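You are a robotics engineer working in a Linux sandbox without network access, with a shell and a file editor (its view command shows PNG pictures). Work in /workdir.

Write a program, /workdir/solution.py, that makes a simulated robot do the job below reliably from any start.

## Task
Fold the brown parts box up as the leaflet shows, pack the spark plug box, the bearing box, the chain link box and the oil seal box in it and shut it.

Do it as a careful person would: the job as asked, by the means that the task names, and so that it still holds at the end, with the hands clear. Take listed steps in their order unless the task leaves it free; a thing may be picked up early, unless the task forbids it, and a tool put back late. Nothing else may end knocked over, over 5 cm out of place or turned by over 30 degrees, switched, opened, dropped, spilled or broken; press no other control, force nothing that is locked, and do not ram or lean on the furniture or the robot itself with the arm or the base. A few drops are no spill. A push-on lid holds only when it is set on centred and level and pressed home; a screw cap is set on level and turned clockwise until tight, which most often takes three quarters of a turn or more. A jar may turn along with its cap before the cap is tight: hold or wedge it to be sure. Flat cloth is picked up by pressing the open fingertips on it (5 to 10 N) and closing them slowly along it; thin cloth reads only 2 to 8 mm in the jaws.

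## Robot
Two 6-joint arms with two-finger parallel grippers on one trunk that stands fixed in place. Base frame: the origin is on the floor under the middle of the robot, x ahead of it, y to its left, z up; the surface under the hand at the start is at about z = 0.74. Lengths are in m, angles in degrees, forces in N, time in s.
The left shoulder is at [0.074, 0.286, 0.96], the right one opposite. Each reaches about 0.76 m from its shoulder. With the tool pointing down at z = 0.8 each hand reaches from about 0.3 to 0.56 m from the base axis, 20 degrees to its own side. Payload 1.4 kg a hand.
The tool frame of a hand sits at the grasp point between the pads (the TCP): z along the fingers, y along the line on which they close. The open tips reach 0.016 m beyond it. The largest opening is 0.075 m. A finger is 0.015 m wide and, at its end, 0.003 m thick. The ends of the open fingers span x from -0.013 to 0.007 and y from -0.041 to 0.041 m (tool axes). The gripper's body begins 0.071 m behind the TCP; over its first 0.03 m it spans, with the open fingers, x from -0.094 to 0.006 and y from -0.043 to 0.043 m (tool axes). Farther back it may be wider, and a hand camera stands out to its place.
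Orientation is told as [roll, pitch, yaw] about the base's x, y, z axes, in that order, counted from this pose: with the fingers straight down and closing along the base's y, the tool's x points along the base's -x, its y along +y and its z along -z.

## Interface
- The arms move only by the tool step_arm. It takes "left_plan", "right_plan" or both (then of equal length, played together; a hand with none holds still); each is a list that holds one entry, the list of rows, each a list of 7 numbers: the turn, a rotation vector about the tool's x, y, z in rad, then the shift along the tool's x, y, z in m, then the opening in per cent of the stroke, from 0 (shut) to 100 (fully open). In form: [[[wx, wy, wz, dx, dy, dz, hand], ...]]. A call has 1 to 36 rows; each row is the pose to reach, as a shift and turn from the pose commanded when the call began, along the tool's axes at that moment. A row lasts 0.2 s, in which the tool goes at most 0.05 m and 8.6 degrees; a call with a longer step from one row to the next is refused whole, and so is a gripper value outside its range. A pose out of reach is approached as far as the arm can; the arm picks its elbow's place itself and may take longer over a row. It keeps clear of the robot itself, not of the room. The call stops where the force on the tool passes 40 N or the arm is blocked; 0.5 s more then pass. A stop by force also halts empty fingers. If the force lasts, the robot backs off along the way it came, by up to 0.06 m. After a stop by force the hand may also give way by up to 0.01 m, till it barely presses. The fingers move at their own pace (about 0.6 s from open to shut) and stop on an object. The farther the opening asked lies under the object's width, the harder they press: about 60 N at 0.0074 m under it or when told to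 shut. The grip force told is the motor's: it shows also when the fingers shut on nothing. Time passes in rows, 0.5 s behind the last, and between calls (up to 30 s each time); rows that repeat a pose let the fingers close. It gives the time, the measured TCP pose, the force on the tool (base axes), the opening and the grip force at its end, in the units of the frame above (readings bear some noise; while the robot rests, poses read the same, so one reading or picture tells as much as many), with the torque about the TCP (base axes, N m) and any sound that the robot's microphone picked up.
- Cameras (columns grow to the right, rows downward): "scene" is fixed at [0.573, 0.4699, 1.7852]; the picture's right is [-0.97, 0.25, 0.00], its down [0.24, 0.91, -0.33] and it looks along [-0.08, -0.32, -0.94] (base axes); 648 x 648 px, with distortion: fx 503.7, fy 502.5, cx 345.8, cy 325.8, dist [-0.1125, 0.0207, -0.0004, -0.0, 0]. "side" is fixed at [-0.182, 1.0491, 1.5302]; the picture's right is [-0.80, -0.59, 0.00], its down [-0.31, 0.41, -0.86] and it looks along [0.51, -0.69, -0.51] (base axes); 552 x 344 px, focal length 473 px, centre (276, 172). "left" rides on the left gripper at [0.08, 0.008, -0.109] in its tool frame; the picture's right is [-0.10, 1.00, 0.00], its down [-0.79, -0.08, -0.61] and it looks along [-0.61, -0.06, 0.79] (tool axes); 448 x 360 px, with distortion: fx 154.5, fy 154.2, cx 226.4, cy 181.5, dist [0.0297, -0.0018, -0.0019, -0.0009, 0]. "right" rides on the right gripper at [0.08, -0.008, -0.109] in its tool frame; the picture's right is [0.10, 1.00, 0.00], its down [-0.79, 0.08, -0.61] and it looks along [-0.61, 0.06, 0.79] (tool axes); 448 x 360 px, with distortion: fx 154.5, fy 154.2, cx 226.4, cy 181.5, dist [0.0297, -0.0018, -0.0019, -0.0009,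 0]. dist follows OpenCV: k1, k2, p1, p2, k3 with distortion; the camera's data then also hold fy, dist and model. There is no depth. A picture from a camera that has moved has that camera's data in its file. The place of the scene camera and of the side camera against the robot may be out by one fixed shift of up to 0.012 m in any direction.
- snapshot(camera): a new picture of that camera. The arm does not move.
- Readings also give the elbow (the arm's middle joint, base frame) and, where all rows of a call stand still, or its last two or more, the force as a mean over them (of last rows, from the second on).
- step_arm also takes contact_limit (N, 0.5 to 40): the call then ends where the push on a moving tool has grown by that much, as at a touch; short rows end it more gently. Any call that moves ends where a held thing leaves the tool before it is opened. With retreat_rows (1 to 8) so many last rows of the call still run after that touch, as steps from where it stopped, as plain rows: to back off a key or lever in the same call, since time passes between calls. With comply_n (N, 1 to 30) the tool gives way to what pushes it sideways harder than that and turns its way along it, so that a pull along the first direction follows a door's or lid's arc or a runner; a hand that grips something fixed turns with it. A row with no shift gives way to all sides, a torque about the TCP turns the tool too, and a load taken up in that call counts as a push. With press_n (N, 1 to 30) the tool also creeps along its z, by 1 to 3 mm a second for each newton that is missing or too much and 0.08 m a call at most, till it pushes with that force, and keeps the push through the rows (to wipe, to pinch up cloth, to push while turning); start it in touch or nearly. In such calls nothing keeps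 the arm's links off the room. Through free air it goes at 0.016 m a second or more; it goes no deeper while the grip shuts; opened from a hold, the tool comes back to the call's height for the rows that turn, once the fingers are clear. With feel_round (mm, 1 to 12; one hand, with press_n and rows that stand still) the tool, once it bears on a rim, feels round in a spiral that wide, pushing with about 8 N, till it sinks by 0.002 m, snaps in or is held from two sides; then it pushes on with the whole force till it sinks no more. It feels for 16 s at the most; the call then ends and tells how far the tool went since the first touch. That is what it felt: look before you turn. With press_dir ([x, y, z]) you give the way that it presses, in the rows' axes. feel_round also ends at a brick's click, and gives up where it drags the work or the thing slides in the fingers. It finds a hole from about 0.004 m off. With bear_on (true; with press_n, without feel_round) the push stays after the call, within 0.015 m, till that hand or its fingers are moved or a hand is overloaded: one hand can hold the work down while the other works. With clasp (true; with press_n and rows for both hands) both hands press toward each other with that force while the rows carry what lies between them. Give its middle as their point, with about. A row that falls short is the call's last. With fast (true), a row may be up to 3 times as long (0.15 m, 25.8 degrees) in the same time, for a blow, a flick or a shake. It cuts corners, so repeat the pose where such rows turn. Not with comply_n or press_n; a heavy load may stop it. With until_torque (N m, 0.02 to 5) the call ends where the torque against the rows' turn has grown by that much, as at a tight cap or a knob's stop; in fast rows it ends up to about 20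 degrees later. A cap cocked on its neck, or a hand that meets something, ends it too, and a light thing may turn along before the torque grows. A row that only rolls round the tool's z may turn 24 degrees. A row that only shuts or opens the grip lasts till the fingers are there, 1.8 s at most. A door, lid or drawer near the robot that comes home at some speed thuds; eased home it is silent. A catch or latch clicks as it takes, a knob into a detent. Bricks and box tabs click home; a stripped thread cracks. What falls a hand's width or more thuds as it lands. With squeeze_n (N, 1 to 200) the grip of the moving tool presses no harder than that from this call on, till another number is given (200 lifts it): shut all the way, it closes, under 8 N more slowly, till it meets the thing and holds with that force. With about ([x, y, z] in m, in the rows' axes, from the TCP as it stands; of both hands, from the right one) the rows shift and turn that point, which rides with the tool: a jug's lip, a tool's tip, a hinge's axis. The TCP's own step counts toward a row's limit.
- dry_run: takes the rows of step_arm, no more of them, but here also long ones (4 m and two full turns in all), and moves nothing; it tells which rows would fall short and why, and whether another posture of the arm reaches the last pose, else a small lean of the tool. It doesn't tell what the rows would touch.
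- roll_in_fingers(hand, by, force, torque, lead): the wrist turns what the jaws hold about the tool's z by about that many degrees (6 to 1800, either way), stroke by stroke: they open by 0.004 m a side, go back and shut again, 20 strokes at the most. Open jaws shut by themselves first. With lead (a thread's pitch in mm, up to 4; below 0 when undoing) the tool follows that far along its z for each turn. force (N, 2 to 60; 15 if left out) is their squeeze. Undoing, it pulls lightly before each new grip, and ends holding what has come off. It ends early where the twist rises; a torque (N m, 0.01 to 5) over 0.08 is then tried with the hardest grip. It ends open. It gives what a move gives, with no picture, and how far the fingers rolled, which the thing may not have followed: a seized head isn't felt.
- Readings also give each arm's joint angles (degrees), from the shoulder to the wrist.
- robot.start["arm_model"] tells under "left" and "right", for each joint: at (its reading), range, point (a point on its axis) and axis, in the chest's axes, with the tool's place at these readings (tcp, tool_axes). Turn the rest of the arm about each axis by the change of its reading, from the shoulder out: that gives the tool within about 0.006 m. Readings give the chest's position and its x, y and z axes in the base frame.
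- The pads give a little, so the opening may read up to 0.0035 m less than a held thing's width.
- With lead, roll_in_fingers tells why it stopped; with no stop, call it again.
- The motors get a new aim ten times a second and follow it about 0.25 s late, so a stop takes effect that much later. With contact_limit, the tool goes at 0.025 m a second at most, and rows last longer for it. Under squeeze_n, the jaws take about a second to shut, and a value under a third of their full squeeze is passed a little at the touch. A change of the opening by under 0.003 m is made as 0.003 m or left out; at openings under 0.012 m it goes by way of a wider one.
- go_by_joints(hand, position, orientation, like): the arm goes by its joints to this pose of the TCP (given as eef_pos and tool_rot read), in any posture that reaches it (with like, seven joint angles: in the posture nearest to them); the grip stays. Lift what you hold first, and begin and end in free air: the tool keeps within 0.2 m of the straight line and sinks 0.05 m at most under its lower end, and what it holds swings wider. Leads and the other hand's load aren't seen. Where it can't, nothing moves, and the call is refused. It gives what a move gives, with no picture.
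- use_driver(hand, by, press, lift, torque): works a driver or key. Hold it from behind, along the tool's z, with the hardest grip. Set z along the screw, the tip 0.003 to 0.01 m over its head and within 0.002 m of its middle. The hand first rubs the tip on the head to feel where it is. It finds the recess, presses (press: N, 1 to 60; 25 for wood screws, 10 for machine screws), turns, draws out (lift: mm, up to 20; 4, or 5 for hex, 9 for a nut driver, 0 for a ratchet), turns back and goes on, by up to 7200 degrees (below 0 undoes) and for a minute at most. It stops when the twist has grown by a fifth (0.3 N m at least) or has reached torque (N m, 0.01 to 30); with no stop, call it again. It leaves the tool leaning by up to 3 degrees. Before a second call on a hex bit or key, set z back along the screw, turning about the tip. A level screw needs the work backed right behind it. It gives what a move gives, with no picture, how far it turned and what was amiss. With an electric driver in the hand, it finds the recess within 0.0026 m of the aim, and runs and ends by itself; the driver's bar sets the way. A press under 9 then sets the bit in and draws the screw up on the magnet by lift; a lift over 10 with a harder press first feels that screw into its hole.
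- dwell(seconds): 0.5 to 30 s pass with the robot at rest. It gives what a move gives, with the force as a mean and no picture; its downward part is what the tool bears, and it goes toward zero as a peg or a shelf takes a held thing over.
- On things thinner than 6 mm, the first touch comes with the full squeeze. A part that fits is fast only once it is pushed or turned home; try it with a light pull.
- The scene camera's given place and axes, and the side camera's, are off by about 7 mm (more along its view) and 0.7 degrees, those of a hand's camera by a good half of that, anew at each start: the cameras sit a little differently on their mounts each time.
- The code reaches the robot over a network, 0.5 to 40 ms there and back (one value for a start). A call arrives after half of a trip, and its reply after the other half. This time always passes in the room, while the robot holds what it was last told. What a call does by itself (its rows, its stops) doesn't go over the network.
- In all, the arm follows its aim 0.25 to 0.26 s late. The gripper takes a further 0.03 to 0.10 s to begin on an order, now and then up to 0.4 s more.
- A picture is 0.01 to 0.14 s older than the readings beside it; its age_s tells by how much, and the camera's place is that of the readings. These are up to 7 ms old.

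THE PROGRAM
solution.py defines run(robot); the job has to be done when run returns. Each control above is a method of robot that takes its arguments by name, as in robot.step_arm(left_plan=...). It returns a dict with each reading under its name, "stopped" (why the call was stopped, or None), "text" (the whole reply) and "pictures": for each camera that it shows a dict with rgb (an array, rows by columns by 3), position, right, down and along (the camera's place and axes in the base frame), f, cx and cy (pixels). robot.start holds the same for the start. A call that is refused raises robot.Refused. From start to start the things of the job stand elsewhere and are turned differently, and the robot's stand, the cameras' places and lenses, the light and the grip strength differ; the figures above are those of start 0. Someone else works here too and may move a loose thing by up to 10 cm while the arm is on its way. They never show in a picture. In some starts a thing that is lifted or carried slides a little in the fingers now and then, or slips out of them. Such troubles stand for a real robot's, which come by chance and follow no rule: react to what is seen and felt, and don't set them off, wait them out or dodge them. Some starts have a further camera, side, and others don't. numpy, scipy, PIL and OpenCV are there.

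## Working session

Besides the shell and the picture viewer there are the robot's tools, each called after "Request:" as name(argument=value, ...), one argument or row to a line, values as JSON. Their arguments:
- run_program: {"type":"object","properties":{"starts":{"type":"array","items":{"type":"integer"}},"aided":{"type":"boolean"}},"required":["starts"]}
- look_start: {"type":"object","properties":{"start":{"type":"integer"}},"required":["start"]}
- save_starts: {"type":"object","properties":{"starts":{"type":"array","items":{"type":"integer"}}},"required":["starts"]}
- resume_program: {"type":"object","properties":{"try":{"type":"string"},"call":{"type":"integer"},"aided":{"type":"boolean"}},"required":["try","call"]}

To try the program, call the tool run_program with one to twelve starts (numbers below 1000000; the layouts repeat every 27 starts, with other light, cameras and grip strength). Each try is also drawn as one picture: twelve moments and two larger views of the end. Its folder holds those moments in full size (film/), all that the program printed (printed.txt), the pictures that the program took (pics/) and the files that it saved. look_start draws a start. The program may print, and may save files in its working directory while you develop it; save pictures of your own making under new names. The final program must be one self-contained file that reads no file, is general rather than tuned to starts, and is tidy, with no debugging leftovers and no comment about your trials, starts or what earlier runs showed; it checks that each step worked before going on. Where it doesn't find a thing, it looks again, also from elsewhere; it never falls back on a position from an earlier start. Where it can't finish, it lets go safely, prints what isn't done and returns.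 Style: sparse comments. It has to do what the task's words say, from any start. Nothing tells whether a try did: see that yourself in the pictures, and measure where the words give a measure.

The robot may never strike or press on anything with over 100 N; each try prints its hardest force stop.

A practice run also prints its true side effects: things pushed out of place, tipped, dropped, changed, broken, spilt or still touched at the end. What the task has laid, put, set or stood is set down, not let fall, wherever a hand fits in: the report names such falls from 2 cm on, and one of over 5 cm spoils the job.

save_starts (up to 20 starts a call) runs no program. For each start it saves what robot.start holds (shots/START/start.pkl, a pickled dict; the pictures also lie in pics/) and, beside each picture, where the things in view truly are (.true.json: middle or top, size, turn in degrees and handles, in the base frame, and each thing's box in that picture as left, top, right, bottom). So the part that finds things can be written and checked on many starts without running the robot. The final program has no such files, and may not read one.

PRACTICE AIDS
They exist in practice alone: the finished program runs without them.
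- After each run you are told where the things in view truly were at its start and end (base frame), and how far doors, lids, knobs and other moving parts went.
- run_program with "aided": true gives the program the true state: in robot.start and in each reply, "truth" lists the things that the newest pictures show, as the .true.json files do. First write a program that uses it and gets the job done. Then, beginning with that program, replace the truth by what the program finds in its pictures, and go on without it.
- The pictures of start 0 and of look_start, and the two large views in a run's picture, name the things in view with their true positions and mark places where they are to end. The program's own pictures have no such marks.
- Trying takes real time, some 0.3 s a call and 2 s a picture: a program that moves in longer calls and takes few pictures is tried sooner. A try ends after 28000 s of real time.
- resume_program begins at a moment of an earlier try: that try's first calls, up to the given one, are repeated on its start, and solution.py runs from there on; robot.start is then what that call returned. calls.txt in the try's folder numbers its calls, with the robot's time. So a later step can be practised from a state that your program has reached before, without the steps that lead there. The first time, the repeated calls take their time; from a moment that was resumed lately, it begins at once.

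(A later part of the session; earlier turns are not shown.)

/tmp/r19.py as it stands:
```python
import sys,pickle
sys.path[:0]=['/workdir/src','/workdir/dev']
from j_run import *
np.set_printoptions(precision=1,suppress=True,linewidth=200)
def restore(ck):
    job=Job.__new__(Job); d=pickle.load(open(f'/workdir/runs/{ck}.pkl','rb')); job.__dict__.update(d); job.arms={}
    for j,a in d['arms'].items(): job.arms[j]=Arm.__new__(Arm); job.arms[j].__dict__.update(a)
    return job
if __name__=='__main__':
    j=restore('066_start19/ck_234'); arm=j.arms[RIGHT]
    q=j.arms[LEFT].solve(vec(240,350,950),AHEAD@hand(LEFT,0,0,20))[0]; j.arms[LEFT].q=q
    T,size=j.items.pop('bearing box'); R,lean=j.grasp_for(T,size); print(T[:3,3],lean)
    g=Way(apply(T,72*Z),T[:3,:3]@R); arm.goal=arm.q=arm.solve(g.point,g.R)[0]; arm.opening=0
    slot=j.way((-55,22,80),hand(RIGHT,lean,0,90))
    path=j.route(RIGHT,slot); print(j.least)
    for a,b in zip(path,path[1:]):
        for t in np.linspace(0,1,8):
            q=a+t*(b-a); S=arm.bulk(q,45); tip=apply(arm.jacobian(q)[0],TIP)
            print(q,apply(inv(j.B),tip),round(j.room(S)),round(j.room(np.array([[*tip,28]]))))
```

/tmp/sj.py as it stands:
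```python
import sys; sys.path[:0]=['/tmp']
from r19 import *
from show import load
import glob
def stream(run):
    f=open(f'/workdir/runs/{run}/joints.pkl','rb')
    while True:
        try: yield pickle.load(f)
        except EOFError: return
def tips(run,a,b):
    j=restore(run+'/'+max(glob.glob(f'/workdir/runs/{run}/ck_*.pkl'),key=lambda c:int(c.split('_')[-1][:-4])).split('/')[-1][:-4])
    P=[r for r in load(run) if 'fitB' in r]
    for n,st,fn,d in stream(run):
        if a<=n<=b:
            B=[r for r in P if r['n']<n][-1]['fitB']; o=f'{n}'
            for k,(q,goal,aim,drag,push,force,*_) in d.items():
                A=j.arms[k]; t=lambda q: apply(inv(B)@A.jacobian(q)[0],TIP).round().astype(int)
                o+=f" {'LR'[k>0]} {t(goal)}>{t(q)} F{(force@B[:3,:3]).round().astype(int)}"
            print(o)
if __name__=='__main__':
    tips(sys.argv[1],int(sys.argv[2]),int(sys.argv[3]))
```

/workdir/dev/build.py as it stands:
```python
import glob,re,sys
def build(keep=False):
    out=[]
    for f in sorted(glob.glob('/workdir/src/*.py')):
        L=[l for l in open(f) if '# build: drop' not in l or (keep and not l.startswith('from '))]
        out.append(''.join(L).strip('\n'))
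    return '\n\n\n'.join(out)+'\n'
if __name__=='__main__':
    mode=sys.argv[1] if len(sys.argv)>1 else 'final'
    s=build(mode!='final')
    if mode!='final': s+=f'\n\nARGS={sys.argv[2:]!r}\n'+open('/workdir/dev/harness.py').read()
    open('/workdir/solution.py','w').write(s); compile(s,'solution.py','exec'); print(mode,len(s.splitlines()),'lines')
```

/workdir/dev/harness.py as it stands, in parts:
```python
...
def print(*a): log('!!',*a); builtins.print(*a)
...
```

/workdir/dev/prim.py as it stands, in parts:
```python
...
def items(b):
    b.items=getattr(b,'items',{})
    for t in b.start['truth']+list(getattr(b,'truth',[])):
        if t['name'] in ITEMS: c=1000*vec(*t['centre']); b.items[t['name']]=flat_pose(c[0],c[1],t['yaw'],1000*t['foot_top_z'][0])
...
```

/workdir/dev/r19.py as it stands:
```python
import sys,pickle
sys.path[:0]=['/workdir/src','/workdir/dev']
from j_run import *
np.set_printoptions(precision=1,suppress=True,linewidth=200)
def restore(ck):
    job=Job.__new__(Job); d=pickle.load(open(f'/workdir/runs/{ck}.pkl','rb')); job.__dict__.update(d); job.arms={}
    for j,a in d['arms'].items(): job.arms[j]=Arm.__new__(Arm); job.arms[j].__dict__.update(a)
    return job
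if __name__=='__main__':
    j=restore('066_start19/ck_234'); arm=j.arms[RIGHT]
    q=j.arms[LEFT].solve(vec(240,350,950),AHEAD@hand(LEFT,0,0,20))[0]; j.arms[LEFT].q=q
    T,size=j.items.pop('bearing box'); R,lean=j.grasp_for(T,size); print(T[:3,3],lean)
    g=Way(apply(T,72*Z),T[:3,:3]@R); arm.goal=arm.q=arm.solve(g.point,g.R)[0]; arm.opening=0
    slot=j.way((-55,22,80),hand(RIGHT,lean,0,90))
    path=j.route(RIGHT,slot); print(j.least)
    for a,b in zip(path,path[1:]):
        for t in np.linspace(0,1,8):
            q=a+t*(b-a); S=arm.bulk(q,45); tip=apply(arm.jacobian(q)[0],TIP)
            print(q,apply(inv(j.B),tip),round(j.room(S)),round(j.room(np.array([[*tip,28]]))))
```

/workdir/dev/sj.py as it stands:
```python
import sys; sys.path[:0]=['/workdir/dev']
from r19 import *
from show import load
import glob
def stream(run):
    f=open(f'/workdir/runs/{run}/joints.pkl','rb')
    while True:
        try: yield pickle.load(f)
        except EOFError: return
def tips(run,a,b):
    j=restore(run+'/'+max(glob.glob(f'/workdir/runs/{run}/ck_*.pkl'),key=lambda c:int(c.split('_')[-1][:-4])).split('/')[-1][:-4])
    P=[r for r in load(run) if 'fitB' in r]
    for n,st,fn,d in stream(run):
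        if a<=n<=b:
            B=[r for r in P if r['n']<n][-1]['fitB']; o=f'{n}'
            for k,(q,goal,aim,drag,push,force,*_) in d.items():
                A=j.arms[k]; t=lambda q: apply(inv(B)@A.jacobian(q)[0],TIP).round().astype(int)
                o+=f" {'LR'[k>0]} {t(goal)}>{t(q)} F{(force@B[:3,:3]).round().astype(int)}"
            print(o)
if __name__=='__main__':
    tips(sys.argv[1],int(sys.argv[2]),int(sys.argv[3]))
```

```bash
cd /workdir; cat dev/harness.py; cat dev/gl dev/lg; ls; ls runs 2>/dev/null | tail -20
```

```text
import sys,pickle,builtins,os,glob,time,traceback
np.set_printoptions(precision=1,suppress=True,linewidth=200)
NAMES={'inner wall':'inner','wall top':'top','front wall':'front','back wall':'back','lid':'lid','lid flap':'flap'}
for _s,_n in ((LEFT,'left'),(RIGHT,'right')):
    NAMES.update({_n+' side':('side',_s),_n+' front ear':('front ear',_s),_n+' back ear':('back ear',_s),_n+' lid wing':('wing',_s)})
def short(k): return k if isinstance(k,str) else 'LR'[k[1]>0]+''.join(w[0] for w in k[0].split())
def log(*a):
    with open('log.txt','a') as f: builtins.print(*a,file=f)
def print(*a): log('!!',*a); builtins.print(*a)
class Stop(Exception): pass
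class Dev(Job):
    def __init__(s,robot):
        s.n=0; s.clock=0; s.true={}; s.fresh=set(); s.TB=None; s.pics=[]; s.titems={}; s.step=''; s.peak=0
        s.eat(robot.start.get('truth')); super().__init__(robot)
    def eat(s,truth):
        for t in truth or []:
            if 'now' in t: k=NAMES[t['name'][16:]]; s.true[k]=t['now']; s.fresh.add(k)
            if t['name']=='brown parts box': s.TB=flat_pose(*1000*vec(*t['centre'][:2]),t['yaw'],1000*t['centre'][2]-1.5)
            if t['name'] in ITEMS: s.titems[t['name']]=flat_pose(*1000*vec(*t['centre'][:2]),t['yaw'],1000*t['foot_top_z'][0])
    def call(s,c,**k):
        s.n+=1; r=super().call(c,**k); s.clock=r.get('clock',s.clock)
        if c=='snapshot': s.eat(r.get('truth'))
        if c=='step_arm':
            with open('joints.pkl','ab') as f: pickle.dump((s.n,s.step,sys._getframe(2).f_code.co_name,{j:(a.q,a.goal,a.aim,a.drag,a.push,a.force,a.reading,a.torque,r["text"]) for j,a in s.arms.items() if a.name+'_plan' in k}),f)
            x=[l for l in r['text'].split('\n') if not l.startswith(('left_','right_','clock','chest','left joints','right joints','stops so far'))]
            if x: log('   #',s.n,x,[a.force.round() for a in s.arms.values()])
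            F=max(norm(a.force) for a in s.arms.values())
            if 'trace' in ARGS: log('     ',s.n,*[f'{a.name[0]} goal{apply(inv(s.B)@a.jacobian(a.goal)[0],TIP)} tip{s.here(k)} F{(a.force@s.B[:3,:3]).round()} w{a.width:.1f} dq{a.q-a.goal} aim{a.aim-a.goal}' for k,a in s.arms.items() if a.name+'_plan' in s.last])
        return r
    def picture(s,side=None,data=None):
        p=super().picture(side,data)
        s.pics.append(dict(n=s.n,side=side,data={**p.data,'rgb':cv2.imencode('.png',p.data['rgb'])[1]},T=p.T,slack=p.slack,pivot=p.pivot,mask=cv2.imencode('.png',(p.robot/8).clip(0,255).astype('u1'))[1],
                           step=s.step,true=dict(s.true),TB=s.TB,titems=dict(s.titems),B=getattr(s,'B',None),angles=dict(s.angles)))
        p.rec=s.pics[-1]; return p
    def state(s):
        o=f'box({s.B[0,3]:.0f},{s.B[1,3]:.0f},{yaw_of(s.B):.0f})'
        if s.TB is not None: D=inv(s.TB)@s.B; o+=f' err({D[0,3]:.0f},{D[1,3]:.0f},{yaw_of(D):.1f})'
        for k,a in s.angles.items():
            t=s.true.get(k) if k in s.fresh else None
            if k=='inner' and t is not None: t=(t+s.true.get('top',t))/2
            if (k not in s.fixed and (abs(a)>2.5 or abs(t or 0)>2.5)) or (k in s.fixed and t is not None and abs(t-a)>3): o+=f' {short(k)}={a:.0f}'+(f'/{t:.0f}' if t is not None else '')
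        s.fresh=set(); return o
    def locate(s,pictures,*expect):
        who=[f.function for f in __import__('inspect').stack()[1:4] if f.function not in('look','locate')][0]
        try: return super().locate(pictures,*expect)
        finally:
            for p in pictures: p.rec.update(fitB=s.B,fitA=dict(s.angles),fitT=p.T,expect=expect[0])
            log(f' {s.n} {who}',s.state(),'m',*merits(pictures,s.B,s.angles).round().astype(int),*[p.change[3:].round().astype(int) for p in pictures[1:]])
    def note(s,tag,cams=('left','right')):
        if 'notes' not in ARGS or s.TB is None: return
        for c in (*cams,*(('scene',) if 'shut' in s.step else ())): s.picture(dict(left=LEFT,right=RIGHT,scene=None)[c])
        log(f' {s.n} <{tag}>',*[f'{short(k)}={s.true[k]:.0f}' for k in s.fresh if abs(s.true[k])>2 and (abs(s.true[k]-90)>3 or k in('back','lid','flap'))],'B',*(apply(inv(s.B),s.TB[:3,3])[:2].round()),round(yaw_of(inv(s.B)@s.TB),1),*[f'{a.name[0]}{s.here(k).round()}F{(a.force@s.B[:3,:3]).round()}' for k,a in s.arms.items() if a.tip()[2]<900]); s.fresh=set()
    def calibrate(s,v):
        try: super().calibrate(v)
        finally: log('  calib',*[f'{a.offset} {a.shift.round()}' for a in s.arms.values()],s.state(),'items',len(s.items))
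    def sight(s,side):
        p=super().sight(side)
        if not p: log('   no sight',s.n,side)
        return p
    def better_place(s,*a):
        t=time.process_time(); r=super().better_place(*a)
        if r is not None: log('   place',r,f'{time.process_time()-t:.1f}s')
        return r
    def route(s,side,way):
        r=super().route(side,way)
        if s.least>6: log('   route short',s.n,side,round(s.least))
        return r
    def plan(s,side,ways):
        a=s.arms[side]; q=a.goal; E=[]
        for w in ways: q,m,e=a.solve(w.point,w.R,w.tip,q); E.append(round(e))
        if max(E)>8: log('   lean off',s.n,a.name,max(E))
        return super().plan(side,ways)
    def go(s,side,*ways,**o):
        fn=[a[6:] for a in ARGS if a.startswith('split=')]
        if fn and sys._getframe(1).f_code.co_name in fn and len(ways)>3:
            for w in ways: super().go(side,w,**o); s.note('leg',('right' if side>0 else 'left',))
        else: super().go(side,*ways,**o)
    def play(s,plans,**o):
        s.last=[s.arms[k].name+'_plan' for k in plans]
        n=max(map(len,plans.values())); Q=lambda k,i: plans[k][min(i,len(plans[k])-1)][0] if k in plans else s.arms[k].q
        I=range(0,n,2); g=[gap(s.arms[-1].bulk(Q(-1,i)),s.arms[1].bulk(Q(1,i))) for i in I]
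        if min(g)<20: log(f'   gap {min(g):.0f} call {s.n+1}')
        for k in plans:
            S=np.vstack([np.delete(s.arms[k].bulk(r[0]),2*len(FINGER)+len(HAND),0)[2*len(FINGER):] for r in plans[k][::3]]); c=(s.clearance(S[:,:3])-S[:,3]).min()
            if c<3: log(f'   near things {c:.0f} call {s.n+1}')
        super().play(plans,**o)
    def note_packed(s):
        for n,i in s.items.items():
            if i and n in s.titems and s.TB is not None:
                D=inv(s.B)@i[0]; E=inv(s.TB)@s.titems[n]
                if norm(D[:2,3])<130: log('   item',n,D[:3,3].round(),round(wrap(yaw_of(D),180)),'true',E[:3,3].round(),round(wrap(yaw_of(E),180)))
            if not i: log('   item unseen',n)
        super().note_packed()
    def recover(s,h):
        if 'once' in ARGS: s.note('failed',('left','right','scene')); raise Stop
        super().recover(h)
    def spoil(s,what,arg=None):
        for a in ARGS:
            if a.startswith('spoil='+what) and a[6+len(what):] in str(arg) and a not in s.__dict__.setdefault('spoilt',[]): s.spoilt.append(a); raise Failed('spoilt on purpose')
    def begin(s,name):
        s.step=name; log(f'{s.n} t={s.clock:.0f} cpu={time.process_time()-T0:.0f} {name.upper()}')
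        pickle.dump({k:(v if k!='arms' else {j:a.__dict__ for j,a in v.items()}) for k,v in s.__dict__.items() if k not in('robot','pics','source')},open(f'ck_{s.n}.pkl','wb'))
        s.cnt=getattr(s,'cnt',0)+1
        if any(a.startswith('stop=') and a[5:] in name or a==f'steps={s.cnt-1}' for a in ARGS): raise Stop
T0=time.process_time()
def run(robot):
    global T0; T0=time.process_time()
    ck=[a[3:] for a in ARGS if a.startswith('ck=')]
    if ck:
        job=Dev.__new__(Dev); d=pickle.load(open(f'/workdir/runs/{ck[0]}.pkl','rb')); d['angles'].pop('top',0); job.__dict__.update(d); job.robot=robot; job.cnt=0; job.__dict__.setdefault('casts',{}); job.__dict__.setdefault('laid',set()); job.pics=[]; job.arms={}
        for j,a in d['arms'].items(): job.arms[j]=Arm.__new__(Arm); job.arms[j].__dict__.update(a)
    else: job=Dev(robot)
    try:
        undone=job.work(); job.clear_hands(); log('END',job.n,f't={job.clock:.0f}','undone',undone[:1])
    except Stop: pass
    except Exception: log(traceback.format_exc()); raise
    finally: pickle.dump(job.pics,open('pics.pkl','wb'))
#!/bin/bash
for d in /workdir/runs/$1*; do echo == $(basename $d); grep '!!\|#\|near\|lean\|gap\|short\|END\|Error' $d/log.txt | grep -v 'click' | sed 's/(the readings.*one//' | cut -c1-170; grep inspect $d/log.txt | tail -1 | cut -c1-160; done
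#!/bin/bash
# lg RUN 'FROM REGEX' [width]
for d in /workdir/runs/$1*; do echo == $(basename $d); sed -n "/${2:-.}/,\$p" $d/log.txt | sed 's/ Lbe=[0-9/]*//; s/ Rbe=[0-9/]*//; s/(the readings.*one//' | cut -c1-${3:-140}; done
dev
pics
runs
shots
solution.py
src
start0
086_start71
086_start72
086_start73
086_start74
086_start76
086_start79
087_start58
088_start58
089_start58
089_start72
089_start74
090_start72
091_start72
092_start72
093_start102
093_start104
093_start81
093_start82
093_start84
093_start86
```

```bash
cd /workdir; dev/lg 093_start86 'FOLD THE LEFT SIDE' 170 | head -70; dev/lg 093_start104 . 150 | head -50; dev/lg 093_start102 . 170 | head -30
```

```text
== 093_start86
68 t=129 cpu=37 FOLD THE LEFT SIDE
 72 stay box(460,222,-98) err(1,4,-0.5) m 60 22 [ 0 -3  1]
 76 hold box(462,226,-98) err(0,4,-0.5) m 55 20 [ 0 -3  1]
 81 fold_side box(463,227,-98) err(0,5,-0.7) Ls=15/12 m 48 12 [ 0 -1  1]
 87 fold_side box(463,227,-97) err(1,5,-0.4) Ls=88/87 Lfe=-40/-39-39/-39 m 72 28 [0 0 2]
87 t=172 cpu=49 FOLD THE RIGHT SIDE
 91 stay box(462,226,-97) err(1,4,-0.2) Ls=89/87 Lfe=-40/-39-39/-39 m 53 31 [1 2 1]
 95 hold box(462,226,-97) err(1,5,-0.3) Ls=89/87 Lfe=-40/-39-39/-39 m 46 24 [1 2 1]
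   lean off 96 right 9
   lean off 97 right 14
 100 fold_side box(462,226,-97) err(2,4,-0.3) Ls=89/87 Lfe=-40/-39-39/-39 Rs=14/0 m 42 16 [1 2 1]
 106 fold_side box(462,226,-97) err(1,4,-0.5) Ls=89/87 Lfe=-40/-39-40/-39-15/0 m 55 37 [0 0 0]
106 t=213 cpu=61 FOLD THE RIGHT SIDE
 110 stay box(462,226,-97) err(1,4,-0.5) Ls=90/87 Lfe=-40/-39-40/-39-15/0 m 52 31 [ 1 -1  1]
 114 hold box(462,226,-97) err(1,4,-0.5) Ls=90/87 Lfe=-40/-39-40/-39-15/0 m 46 22 [ 1 -1  1]
   lean off 116 right 14
 119 fold_side box(462,225,-97) err(2,5,-0.5) Ls=90/87 Lfe=-40/-39-40/-39 Rs=14/0-15/0 m 44 17 [1 1 1]
 125 fold_side box(462,225,-98) err(1,4,-0.6) Ls=90/87 Lfe=-40/-39-40/-39 Rfe=-6/0-3/0 m 55 37 [0 0 0]
125 t=253 cpu=73 FOLD THE RIGHT SIDE
 129 stay box(462,225,-98) err(2,4,-0.6) Ls=90/87 Lfe=-40/-39-40/-39 Rfe=-6/0-3/0 m 53 31 [ 2 -1  1]
 133 hold box(462,225,-98) err(2,4,-0.6) Ls=91/87 Lfe=-40/-39-40/-39 Rfe=-6/0-4/0 m 47 23 [2 0 1]
   lean off 135 right 14
 138 fold_side box(462,224,-98) err(1,4,-0.6) Ls=91/87 Lfe=-40/-39-39/-39 Rs=14/0 Rfe=-6/0-4/0 m 44 16 [ 0  0 -1]
 144 fold_side box(462,224,-98) err(1,4,-0.7) Ls=91/87 Lfe=-41/-39-40/-39 Rs=-3/0-3/0 m 56 37 [0 0 0]
144 t=292 cpu=84 FOLD THE RIGHT SIDE
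 148 stay box(462,224,-98) err(1,4,-0.7) Ls=91/87 Lfe=-41/-39-40/-39 Rs=-3/0-3/0 m 54 31 [1 0 1]
 152 hold box(462,224,-98) err(2,4,-0.7) Ls=91/87 Lfe=-41/-39-40/-39 Rs=-3/0-3/0 m 48 23 [2 0 1]
   lean off 154 right 14
 157 fold_side box(462,224,-98) err(2,4,-0.8) Ls=91/87 Lfe=-41/-39-39/-39 Rs=13/0-4/0 m 44 18 [1 1 0]
 163 fold_side box(462,224,-98) err(1,4,-0.9) Ls=91/87 Lfe=-41/-39-40/-39 Rs=-3/0 Rfe=-6/0-3/0 m 55 37 [0 0 0]
END 170 t=344 undone ['fold the right side']
== 093_start104
0 t=0 cpu=2 FIND THE BLANK
 4 calibrate box(449,88,-101) err(-2,-10,0.7) m 66
 19 calibrate box(448,88,-101) err(-2,-10,0.7) m 66
  calib [ 1.2 -2.2  2.4 -5.1  0.7  0.1] [-9.  4. -1.] [ 0.8 -0.7  0.7  0.5  1.8 -2.9] [ 5. -2. -3.] box(459,83,-103) err(0,1,-0.6) items 4
19 t=36 cpu=8 LAY THE BLANK READY
   place [460.  80. -90.] 4.2s
 24 stay box(458,83,-102) err(1,1,-0.4) m 52 22 21 [0 1 0] [1 3 2]
 30 drag box(462,81,-97) err(0,0,-1.0) m 48 24 22 [-3  1  0] [0 0 0]
   place [460.  80. -90.] 4.2s
 35 stay box(462,80,-97) err(1,-0,-0.9) m 52 23 20 [ 0 -1  0] [1 2 1]
 41 drag box(463,80,-96) err(1,1,-0.4) m 50 21 20 [0 1 0] [0 0 0]
   place [460.  80. -90.] 4.3s
 46 stay box(463,80,-96) err(1,1,-0.3) m 53 22 19 [ 0 -1  0] [1 2 0]
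 52 drag box(463,80,-96) err(1,-0,-0.4) m 52 21 21 [0 0 0] [ 0 -1  0]
   place [460.  80. -90.] 4.3s
 57 stay box(463,80,-96) err(1,-0,-0.3) m 54 22 19 [ 0 -1  0] [1 2 1]
 63 drag box(463,79,-95) err(1,1,-0.5) m 51 22 21 [0 0 0] [0 1 0]
   place [460.  80. -90.] 4.4s
 68 stay box(463,79,-95) err(1,0,-0.4) m 53 22 20 [0 0 0] [1 1 0]
 74 drag box(464,79,-95) err(1,1,-0.4) m 51 21 20 [0 1 0] [ 0 -1  0]
   place [460.  80. -90.] 4.5s
 79 stay box(464,79,-95) err(1,1,-0.3) m 53 22 19 [ 0 -1  0] [1 2 0]
 85 drag box(464,79,-95) err(1,1,-0.4) m 51 22 20 [0 0 0] [0 1 0]
   place [460.  80. -90.] 4.4s
 90 stay box(464,79,-95) err(1,1,-0.3) m 53 22 21 [ 0 -1  0] [1 1 1]
 96 drag box(464,80,-95) err(0,1,-0.4) m 51 22 19 [0 0 0] [0 0 0]
   place [460.  80. -90.] 4.1s
 101 stay box(464,79,-95) err(1,1,-0.3) m 53 22 19 [ 0 -1  0] [1 2 1]
 107 drag box(464,79,-95) err(1,-0,-0.3) m 51 20 20 [0 1 0] [0 0 0]
   place [460.  80. -90.] 4.5s
 112 stay box(464,79,-95) err(1,-0,-0.3) m 53 22 20 [ 0 -1  0] [1 2 1]
 118 drag box(464,80,-95) err(0,-0,-0.4) m 51 21 18 [0 0 0] [ 0 -1  0]
!! lay the blank ready: the box won't go to its place
 128 inspect box(464,79,-95) err(1,-0,-0.2) m 66
 134 inspect box(464,79,-95) err(1,0,-0.2) m 66 43 34 [-2 -3  1] [-1  4  1]
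134 t=180 cpu=65 LAY THE BLANK READY
   place [460.  80. -90.] 4.0s
 139 stay box(464,79,-95) err(1,-0,-0.2) m 53 22 20 [0 0 0] [1 3 1]
 145 drag box(464,79,-95) err(1,-0,-0.3) m 51 22 19 [0 0 0] [ 0 -1  0]
   place [460.  80. -90.] 4.4s
 150 stay box(464,79,-95) err(1,-0,-0.3) m 53 22 21 [ 0 -1  0] [1 2 0]
 156 drag box(464,79,-95) err(1,-0,-1.2) m 51 22 20 [0 1 0] [0 0 0]
   place [460.  80. -90.] 4.3s
 161 stay box(464,79,-95) err(1,-0,-1.2) m 53 22 20 [0 0 0] [1 1 1]
 167 drag box(464,79,-95) err(1,-0,-1.2) m 51 22 21 [0 1 0] [0 1 0]
   place [460.  80. -90.] 4.1s
 172 stay box(464,79,-95) err(1,-0,-1.2) m 51 22 19 [ 0 -1  0] [1 2 1]
 178 drag box(464,79,-95) err(1,-0,-1.0) m 51 22 20 [0 1 0] [ 0 -1  0]
   place [460.  80. -90.] 4.1s
== 093_start102
0 t=0 cpu=2 FIND THE BLANK
 4 calibrate box(436,231,2) err(-13,-9,-0.0) m 64
   no sight 10 -1
 19 calibrate box(436,231,2) err(-13,-9,-0.1) m 64
  calib [-0.5 -0.4  0.5 -0.2 -1.5  4.7] [-2. -0.  2.] [-0.3  1.2 -1.6  3.6  2.  -0.8] [-1. -2. -3.] box(446,238,2) err(-3,-3,-0.2) items 4
19 t=35 cpu=8 LAY THE BLANK READY
   place [460. 144. -96.] 5.4s
 24 stay box(446,238,2) err(-3,-3,-0.2) m 52 31 18 [0 1 1] [ 0 -2  1]
   lean off 24 right 9
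   # 31 ["right hand out of reach, approached as far as the arm can: row 2 (row 2: the arm would meet the robot's body; short by 0.01 m and 1.0 degrees)"] [array([-6.,  5
!! lay the blank ready: the arm stopped: out of reach
 41 inspect box(357,212,-21) err(-2,-4,0.3) m 43
 47 inspect box(357,212,-21) err(-2,-4,0.2) m 43 33 31 [0 0 0] [ 0 -2  3]
47 t=86 cpu=19 LAY THE BLANK READY
   place [460. 144. -96.] 5.2s
 52 stay box(356,212,-21) err(-3,-4,0.1) m 36 33 20 [0 1 1] [3 1 2]
   # 58 ["right hand out of reach, approached as far as the arm can: row 2 (row 2: the arm would meet the robot's body; short by 0.006 m and 1.0 degrees)"] [array([-5.,  
!! lay the blank ready: the arm stopped: out of reach
 68 inspect box(322,206,-48) err(0,-5,-0.0) m 36
 74 inspect box(322,206,-48) err(0,-5,0.0) m 36 25 23 [-1  1 -1] [ 0 -1  3]
74 t=132 cpu=29 LAY THE BLANK READY
   place [460. 144. -96.] 5.6s
 79 stay box(322,206,-48) err(1,-6,0.1) m 30 29 24 [0 0 1] [2 0 2]
   # 80 ["left hand out of reach, approached as far as the arm can: row 2 (row 2: the arm would meet the robot's body; short by 0.003 m and 0.0 degrees)"] [array([ 0., -1
!! lay the blank ready: the arm stopped: out of reach
 90 inspect box(322,206,-48) err(0,-5,-0.0) m 37
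 96 inspect box(322,206,-48) err(0,-5,0.0) m 36 24 23 [-1  0 -1] [ 0 -1  3]
96 t=172 cpu=39 LAY THE BLANK READY
   place [460. 144. -96.] 4.9s
```

```bash
cd /workdir; python dev/sj.py 093_start86 76 104; python dev/show.py 093_start86 91 106 rs 3
```

```text
77 L [-133    0    2]>[-136    0    3] F[-3 -5 10]
78 L [-121    0   36]>[-119    2   34] F[-15   0   1]
79 L [-144    0   24]>[-141   -1   24] F[ 3 -9  0]
82 L [-55   0   6]>[-63  -3  18] F[-14   0  28]
84 L [-140    0   80]>[-141    1   75] F[ 2 -1 -3]
85 R [110 -14  74]>[109 -12  74] F[-8  5 -1]
88 R [170   0  70]>[166   3  70] F[ 8 -8  0]
89 L [-36 -11  67]>[-35 -14  69] F[0 0 2]
92 L [-10   0   3]>[-10  -2   3] F[-2 -2 24]
93 L [-10   0   3]>[-8 -5  1] F[-10   2  28]
96 R [133   0   3]>[141  -3   1] F[ 1  3 15]
97 R [121   0  35]>[ 88 -10  47] F[-9  9 -2]
98 R [144   0  32]>[144   0  31] F[ 8 -8  1]
101 R [55  0  6]>[59 -3  4] F[ 7 -3  9]
103 R [140   0  80]>[140   2  79] F[-8  6 -1]
104 L [-42 -14  81]>[-42 -10  80] F[ 0  0 -3]
7
```

View /tmp/m.png

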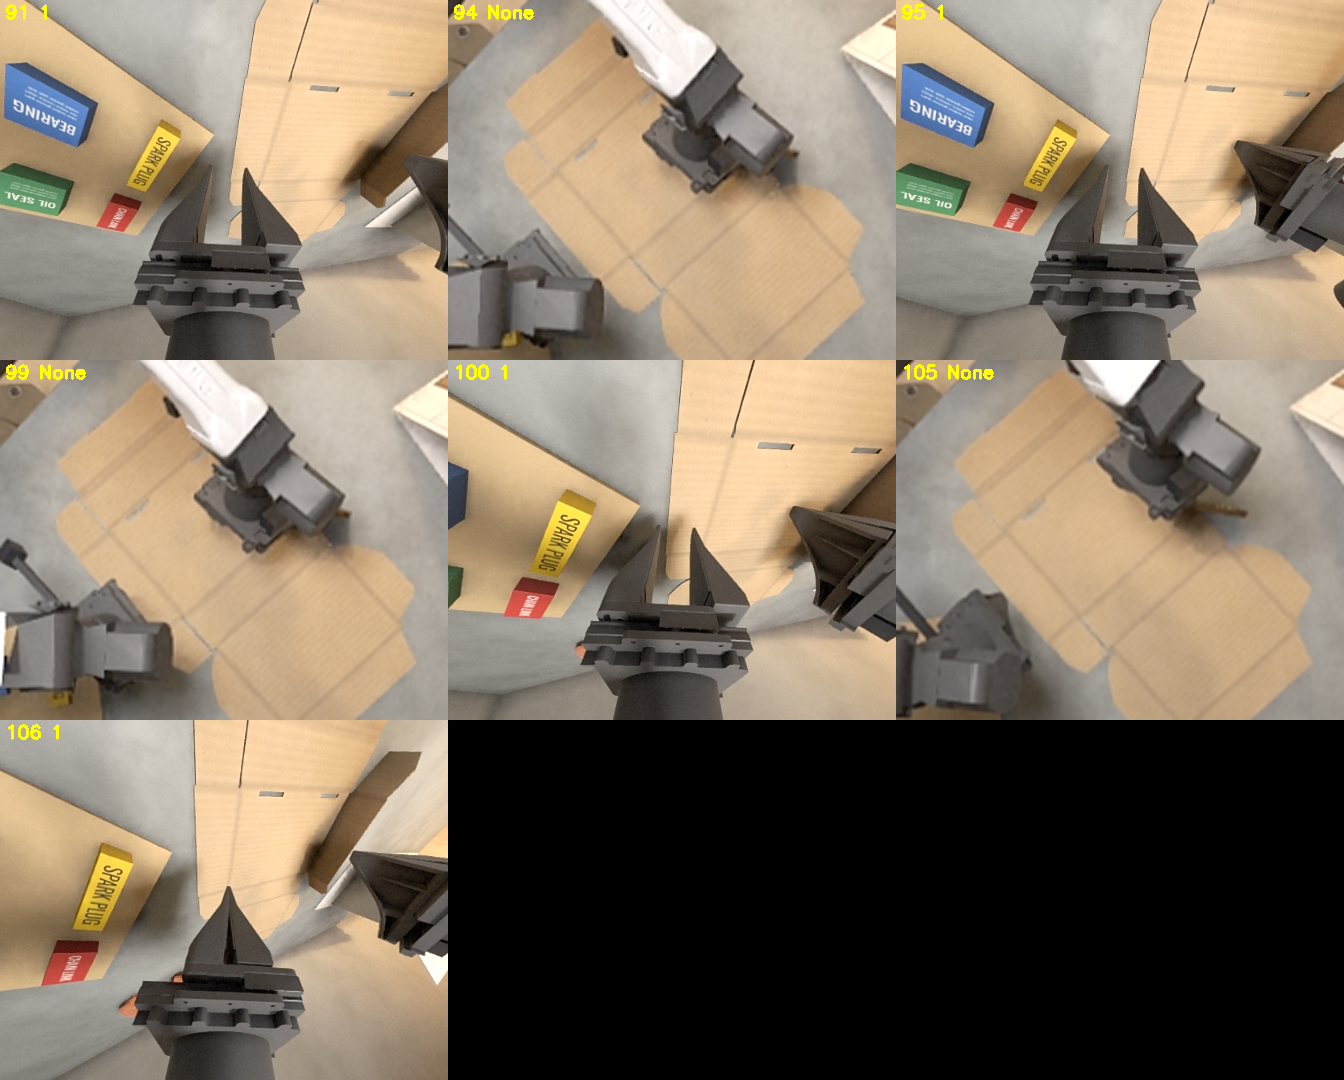

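```bash
cd /workdir; cat > /tmp/j.py <<'E'
import pickle,sys,glob,numpy as np
np.set_printoptions(precision=1,suppress=True,linewidth=200)
def load(p):
    f=open(p,'rb'); o=[]
    while True:
        try: o.append(pickle.load(f))
        except EOFError: return o
for n,step,fn,d in load('runs/093_start86/joints.pkl'):
    if n in (77,78,96,97):
        for k,v in d.items(): print(n,k,'q',v[0],'goal',v[1],'aim',v[2],'push',v[4])
s=pickle.load(open(glob.glob('shots/*/start.pkl')[0],'rb')); print(np.array(s['arm_model']['right']['range']))
# every pry in recent runs
for r in sorted(glob.glob('runs/0[6-9]*')):
    try: L=load(r+'/joints.pkl')
    except Exception: continue
    o=[]
    for i,(n,step,fn,d) in enumerate(L):
        for k,v in d.items():
            if 'side' in step and abs(v[4][2]+12)<0.01 and i+1<len(L) and k in L[i+1][3]:
                w=L[i+1][3][k]; o.append(f"{'LR'[k>0]} q{v[1][3:5]} dq{np.abs(w[0]-w[1]).max():.1f}")
    if o: print(r[5:],*o)
E
python /tmp/j.py
```

```text
77 -1 q [ -8.9  61.1  64.7  59.7  84.7 -13.3] goal [ -8.9  61.2  64.6  59.8  83.9 -12.8] aim [ -8.6  61.8  65.2  58.7  81.7 -11.9] push [ -0.4  -3.  -12. ]
78 -1 q [ -7.2  57.4  64.5  63.5  83.7 -11.4] goal [ -7.5  57.   64.6  63.8  83.9 -11.4] aim [-6.1 57.2 65.2 65.6 73.4 -7.5] push [ -2.5 -19.2  -4.6]
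96 1 q [42.  75.7 33.8 59.1 87.5 48.4] goal [42.  75.5 34.  57.3 86.8 48.9] aim [42.2 76.7 34.4 56.2 87.8 49.6] push [  0.4   3.  -12. ]
97 1 q [43.8 72.  33.8 53.9 81.2 53.7] goal [42.8 72.1 34.  58.1 86.9 50.1] aim [43.9 71.7 33.4 53.7 81.9 53.9] push [ 2.5 19.2 -4.6]
[[-148.  173.]
 [ -88.  118.]
 [   0.    0.]
 [   2.  175.]
 [ -88.   88.]
 [   2.  178.]
 [-118.  118.]]
072_start10 L q[48.7 81. ] dq0.4 R q[53.1 82.8] dq1.3
072_start2 L q[40.8 81.6] dq0.7 R q[69.7 80.7] dq0.8
072_start21 L q[45.1 83.7] dq0.7 R q[64.8 80.5] dq4.4
072_start23 L q[56.  81.2] dq0.6 R q[47.7 81.3] dq0.8
072_start26 L q[55. 81.] dq11.3 L q[57.2 81. ] dq10.4 L q[58.8 81.1] dq10.6 L q[60.2 81.1] dq10.5
072_start5 L q[62.4 84. ] dq11.0 L q[65.5 84.1] dq0.5 L q[65.7 84.1] dq10.6 L q[67.1 84.1] dq10.6
072_start6 L q[42.2 79.4] dq9.1 R q[71.  83.1] dq1.0
072_start7 L q[51.  79.2] dq0.5 R q[67.4 82.7] dq7.4
072_start9 L q[38.8 82.5] dq0.8 R q[56.6 82.1] dq7.9
078_start2 L q[45.4 81.5] dq0.8 R q[58.5 81.1] dq0.9
078_start23 L q[56.5 81.3] dq0.7 R q[48.  81.5] dq0.7
078_start26 L q[47.6 80.8] dq0.6 R q[67.1 84.8] dq5.7
078_start5 L q[59.9 84.1] dq0.6 R q[63.8 86.8] dq5.3 R q[64.  86.8] dq4.5
078_start7 L q[53.7 79.4] dq0.4 R q[70.5 82.9] dq6.0
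078_start9 L q[39.8 82.4] dq1.2 R q[56.9 82.2] dq0.9
079_start1 L q[49.7 82.2] dq0.5 R q[48.  83.7] dq0.8
079_start10 L q[50.4 81. ] dq0.6 R q[52.1 83. ] dq1.1
079_start21 L q[46.  83.5] dq0.4 R q[58.9 80.8] dq2.2
079_start24 L q[49.8 83.1] dq0.5 R q[68.6 82.6] dq6.1 R q[68.7 82.6] dq3.7
079_start26 L q[47.5 80.8] dq0.4 R q[67.7 84.7] dq6.2
079_start3 L q[44.2 79.2] dq0.7 R q[60.1 82.2] dq6.9
083_start11 L q[36.4 79.4] dq1.0 R q[52.2 79.4] dq1.0
083_start12 L q[46.2 84.5] dq0.7 R q[53.2 83.2] dq1.1
083_start13 L q[39.7 82.7] dq1.1 R q[58.  78.5] dq7.9
083_start14 L q[39.5 80.9] dq1.0 R q[63.3 80.4] dq0.4
083_start15 L q[40.2 81.6] dq0.7 R q[67.5 81.9] dq7.5 R q[66.9 81.9] dq1.5
083_start16 L q[50.7 79.5] dq1.1 R q[47.4 82.7] dq0.9
083_start4 L q[44.8 82.6] dq0.8 R q[65.9 81.1] dq0.6
083_start8 L q[39.1 81.5] dq0.7 R q[58.9 84. ] dq0.7
085_start60 L q[42.3 79.4] dq0.7 R q[68.6 83.1] dq2.5
086_start58 L q[44.5 82.5] dq0.8 R q[65.8 81. ] dq0.8
086_start60 L q[42.6 79.5] dq1.0 R q[69.3 83.2] dq7.7
086_start71 L q[43.8 80.3] dq0.6 R q[58.2 81.9] dq7.3
086_start72 L q[35.5 82.7] dq8.3 R q[54.8 83.3] dq8.2
086_start73 L q[51.4 80.5] dq0.9 R q[53.  82.4] dq7.8
086_start74 L q[41.7 81.3] dq0.6 R q[66.8 81.4] dq6.4
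086_start76 L q[53.3 80.2] dq0.3 R q[54.9 80.9] dq5.1
086_start79 L q[44.7 82.3] dq0.6 R q[66.7 79.4] dq7.7
089_start58 L q[43.5 82.5] dq0.7 R q[65.3 80.8] dq1.2
089_start72 L q[36.8 83. ] dq1.1 R q[55.2 83.4] dq1.0
089_start74 L q[49.5 81.2] dq0.7 R q[65.  82.2] dq6.0
093_start104 L q[55.1 81.2] dq0.5 R q[50.7 81.4] dq1.1
093_start81 L q[49.  81.7] dq0.5 R q[39.7 82.4] dq0.7
093_start82 L q[48.4 82.7] dq1.2 R q[56.4 83.4] dq0.6
093_start84 L q[41.2 79. ] dq0.6 R q[55.1 82.2] dq1.1
093_start86 L q[59.8 83.9] dq0.4 R q[57.3 86.8] dq5.7 R q[57.5 86.8] dq5.7 R q[57.8 86.8] dq5.4 R q[57.9 86.8] dq5.3
```

```bash
cd /workdir; python dev/build.py dev notes split=start_side steps=1 ck=093_start86/ck_87; cat dev/sj.py
```

```text
dev 2001 lines
import sys; sys.path[:0]=['/workdir/dev']
from r19 import *
from show import load
import glob
def stream(run):
    f=open(f'/workdir/runs/{run}/joints.pkl','rb')
    while True:
        try: yield pickle.load(f)
        except EOFError: return
def tips(run,a,b):
    j=restore(run+'/'+max(glob.glob(f'/workdir/runs/{run}/ck_*.pkl'),key=lambda c:int(c.split('_')[-1][:-4])).split('/')[-1][:-4])
    P=[r for r in load(run) if 'fitB' in r]
    for n,st,fn,d in stream(run):
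        if a<=n<=b:
            B=[r for r in P if r['n']<n][-1]['fitB']; o=f'{n}'
            for k,(q,goal,aim,drag,push,force,*_) in d.items():
                A=j.arms[k]; t=lambda q: apply(inv(B)@A.jacobian(q)[0],TIP).round().astype(int)
                o+=f" {'LR'[k>0]} {t(goal)}>{t(q)} F{(force@B[:3,:3]).round().astype(int)}"
            print(o)
if __name__=='__main__':
    tips(sys.argv[1],int(sys.argv[2]),int(sys.argv[3]))
```

Request:
resume_program(
  try="093_start86",
  call=87,
  aided=true,
)

```text
start 86: the program ran to its end; ended at 220 s after 47 calls; force stops 0; side effects: none; picture: runs/094_start86/film.png
truly, at the start (base frame, m): brown parts box middle [0.436, 0.222, 0.741], turned -100.0 degrees; spark plug box middle [0.445, -0.021, 0.76], turned -131.0 degrees; brown parts box inside top [0.438, 0.221, 0.743], turned -100.0 degrees; bearing box middle [0.389, -0.086, 0.758], turned -131.0 degrees; chain link box middle [0.533, -0.097, 0.758], turned -131.0 degrees; oil seal box middle [0.477, -0.161, 0.757], turned -131.0 degrees; brown parts box right front ear middle [0.319, 0.118, 0.741], turned to -0.0 degrees (shut 90.0, open 0.0); brown parts box front wall middle [0.34, 0.238, 0.741], turned to -0.0 degrees (shut 90.0, open 0.0); brown parts box right side middle [0.415, 0.101, 0.741], turned to 0.0 degrees (shut 90.0, open 0.0); brown parts box wall top middle [0.312, 0.243, 0.741], turned to -0.0 degrees (shut 90.0, open 0.0); brown parts box inner wall middle [0.284, 0.248, 0.741], turned to -0.0 degrees (shut 90.0, open 0.0); brown parts box right back ear middle [0.511, 0.085, 0.741], turned to 0.0 degrees (shut 90.0, open 0.0); brown parts box back wall middle [0.532, 0.205, 0.741], turned to -0.0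 degrees (shut 90.0, open 0.0); brown parts box left front ear middle [0.36, 0.358, 0.741], turned to -0.0 degrees (shut 90.0, open 0.0); brown parts box left side middle [0.457, 0.342, 0.741], turned to 0.0 degrees (shut 90.0, open 0.0); brown parts box left back ear middle [0.552, 0.326, 0.741], turned to 0.0 degrees (shut 90.0, open 0.0)
truly, at the end (base frame, m): brown parts box middle [0.458, 0.227, 0.742], turned -97.0 degrees; spark plug box middle [0.445, -0.021, 0.76], turned -131.0 degrees; brown parts box inside top [0.46, 0.227, 0.743], turned -97.0 degrees; bearing box middle [0.389, -0.086, 0.758], turned -131.0 degrees; chain link box middle [0.533, -0.097, 0.758], turned -131.0 degrees; oil seal box middle [0.477, -0.161, 0.757], turned -131.0 degrees; brown parts box left side middle [0.47, 0.325, 0.767], turned to 86.8 degrees (shut 90.0, open 0.0); brown parts box right side middle [0.443, 0.106, 0.742], turned to 0.1 degrees (shut 90.0, open 0.0); brown parts box left front ear middle [0.382, 0.354, 0.766], turned to -39.1 degrees (shut 90.0, open 0.0); brown parts box front wall middle [0.362, 0.239, 0.742], turned to 0.0 degrees (shut 90.0, open 0.0); brown parts box right back ear middle [0.539, 0.094, 0.742], turned to 0.0 degrees (shut 90.0, open 0.0); brown parts box right front ear middle [0.346, 0.118, 0.742], turned to 0.0 degrees (shut 90.0, open 0.0); brown parts box left back ear middle [0.562, 0.331, 0.766], turned to -39.1 degrees (shut 90.0, open 0.0); brown parts box wall top middle [0.333, 0.243, 0.742], turned to -0.0 degrees (shut 90.0, open 0.0); brown parts box back wall middle [0.555, 0.215, 0.742], turned to 0.0 degrees (shut 90.0, open 0.0); brown parts box inner wall middle [0.305, 0.246, 0.742], turned to -0.0 degrees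 (shut 90.0, open 0.0)
truly, parts that move: brown parts box right front ear turns from 90 (shut) to 0 (open) degrees: -0 at the start, -0 to -0 on the way, 0 at the end; brown parts box front wall turns from 90 (shut) to 0 (open) degrees: -0 at the start, -0 to -0 on the way, 0 at the end; brown parts box right side turns from 90 (shut) to 0 (open) degrees: 0 at the start, 0 to 14.4 on the way, 0.1 at the end; brown parts box wall top turns from 90 (shut) to 0 (open) degrees: -0 at the start, -0 to -0 on the way, -0 at the end; brown parts box inner wall turns from 90 (shut) to 0 (open) degrees: -0 at the start, -0 to -0 on the way, -0 at the end; brown parts box right back ear turns from 90 (shut) to 0 (open) degrees: 0 at the start, 0 to 0 on the way, 0 at the end; brown parts box back wall turns from 90 (shut) to 0 (open) degrees: -0 at the start, -0 to -0 on the way, 0 at the end; brown parts box left front ear turns from 90 (shut) to 0 (open) degrees: -0 at the start, -78.1 to -0 on the way, -39.1 at the end
```

```bash
cd /workdir; grep -v 'lean off' runs/094_start86/log.txt | sed 's/ L[a-z]*=[-0-9/]*//g' | cut -c1-140; python dev/show.py 094_start86 100 125 r 4; python - <<'E'
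import cv2
im=cv2.imread('/tmp/m.png'); print(im.shape)
import numpy as np
tiles=[]
for i in range(12):
    r,c=divmod(i,4); t=im[r*360+110:r*360+230, c*448+150:c*448+290]
    tiles.append(cv2.resize(t,None,fx=2.2,fy=2.2,interpolation=cv2.INTER_CUBIC))
cv2.imwrite('/tmp/m.png',np.vstack([np.hstack(tiles[i:i+4]) for i in (0,4,8)]))
E
```

```text
87 t=172 cpu=0 FOLD THE RIGHT SIDE
 91 stay box(462,226,-97) err(1,5,-0.3) m 53 31 [1 1 1]
 95 hold box(462,226,-97) err(1,5,-0.3) m 46 24 [1 1 1]
 97 <leg> B -1.0 -5.0 0.3 l[-9. -6. -0.]F[-8. -0. 27.] r[143.  -2.  23.]F[ 8. -7. -0.]
 99 <leg> B -1.0 -5.0 0.3 l[-9. -6. -0.]F[-9. -0. 27.] r[141.   0.  10.]F[-0.  1.  3.]
 101 <leg> B -1.0 -5.0 0.3 l[-9. -6. -0.]F[-9. -0. 28.] r[143.  -1.   2.]F[-3.  3. 12.]
 103 <leg> B -1.0 -5.0 0.3 l[-9. -6. -0.]F[-7. -0. 28.] r[134.  -3.   3.]F[-2.  6.  8.]
 105 <leg> B -1.0 -5.0 0.3 l[-9. -6. -0.]F[-8. -1. 28.] r[135.  -2.   2.]F[ 7. -4. 14.]
 107 <leg> B -1.0 -5.0 0.3 l[-9. -6. -0.]F[-8. -0. 28.] r[127.  -5.   4.]F[ 4. 12. 11.]
 109 <leg> B -1.0 -5.0 0.3 l[-9. -6. -0.]F[-8. -0. 29.] r[126.  -4.   7.]F[ 6.  8. -1.]
 111 <leg> Rs=7 B -1.0 -5.0 0.3 l[-9. -6. -0.]F[-8. -1. 27.] r[125.  -4.  13.]F[ 2. 10. -3.]
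 113 <leg> Rs=8 B -1.0 -5.0 0.3 l[-9. -6. -0.]F[-8. -1. 29.] r[125.  -4.  16.]F[ 9.  6. -5.]
 115 <leg> Rs=14 B -1.0 -5.0 0.3 l[-9. -6. -0.]F[-8.  0. 28.] r[125.  -3.  20.]F[11.  3. -5.]
 117 <leg> B -1.0 -5.0 0.3 l[-9. -6.  0.]F[-10.  -0.  28.] r[ 87. -14.  40.]F[-10.   9.  -2.]
 119 <leg> B -1.0 -5.0 0.3 l[-9. -6.  0.]F[-7.  0. 28.] r[ 84. -12.  43.]F[-9.  9. -1.]
 121 <leg> B -1.0 -5.0 0.3 l[-9. -6.  0.]F[-8.  0. 28.] r[ 85. -11.  44.]F[-6.  5. -4.]
 123 <leg> B -1.0 -5.0 0.3 l[-8. -6.  0.]F[-8.  0. 28.] r[ 86. -11.  46.]F[-1. -0. -3.]
 125 <leg> B -1.0 -5.0 0.3 l[-8. -6.  0.]F[-8. -0. 27.] r[ 88. -10.  49.]F[ 2. -2. -1.]
 128 fold_side box(462,225,-97) err(2,5,-0.4) Rs=14/0 m 43 16 [1 1 0]
 134 fold_side box(462,226,-97) err(1,4,-0.5) Rs=-3/0 Rbe=-3/0 m 55 37 [ 0 -1  0]
134 t=219 cpu=12 FOLD THE RIGHT SIDE
13
(1440, 1792, 3)
```

View /tmp/m.png

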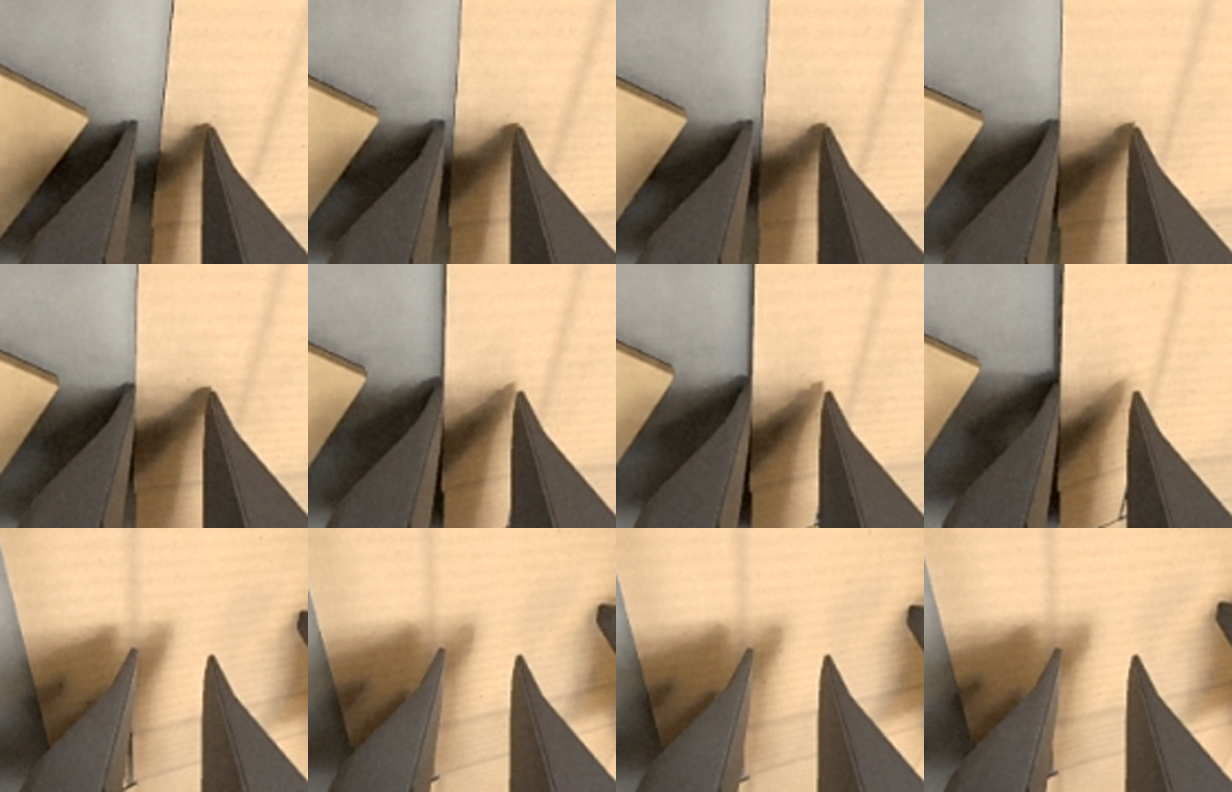

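```bash
cd /workdir; python dev/sj.py 093_start104 25 50; python dev/show.py 093_start104 39 41 lrs 3
```

```text
25 L [-117   -6    1]>[-115   -9    2] F[-1 -3 15] R [122  18   3]>[122  16   1] F[-1  3 13]
26 L [-108  -30    3]>[-108  -22    3] F[-4  6  8] R [120  46   1]>[125  38   2] F[  5 -10  10]
27 L [-108  -29   73]>[-108  -25   73] F[ 0  1 -3] R [120  46  71]>[117  46  71] F[ 0  0 -3]
31 L [-116    0   62]>[-116    0   62] F[ 0 -6  1]
32 R [124  12  64]>[124   9  62] F[-5  7 -1]
36 L [-116   -1    1]>[-117   -3    1] F[-3  2 19] R [123  12   3]>[123  11   2] F[ 2 -3 11]
37 L [-114  -17    2]>[-115   -7    3] F[-5  6 12] R [123  25   2]>[126  16   2] F[  2 -11  10]
38 L [-114  -16   72]>[-113  -12   73] F[ 0  0 -3] R [123  25  72]>[120  27  71] F[-1  0 -3]
42 L [-116    0   62]>[-117    0   62] F[ 1 -7  1]
43 R [124  12  64]>[124   9  62] F[-3  8 -2]
47 L [-116   -1    1]>[-117   -5    2] F[-1 -5 16] R [124  12   3]>[126   9   1] F[ 2 -4 13]
48 L [-114  -16    2]>[-116   -8    2] F[-5  5 13] R [123  22   1]>[127  12   2] F[ 1 -5 11]
49 L [-114  -15   72]>[-115  -12   71] F[ 0  1 -3] R [123  22  71]>[117  24  69] F[ 0  2 -3]
3
```

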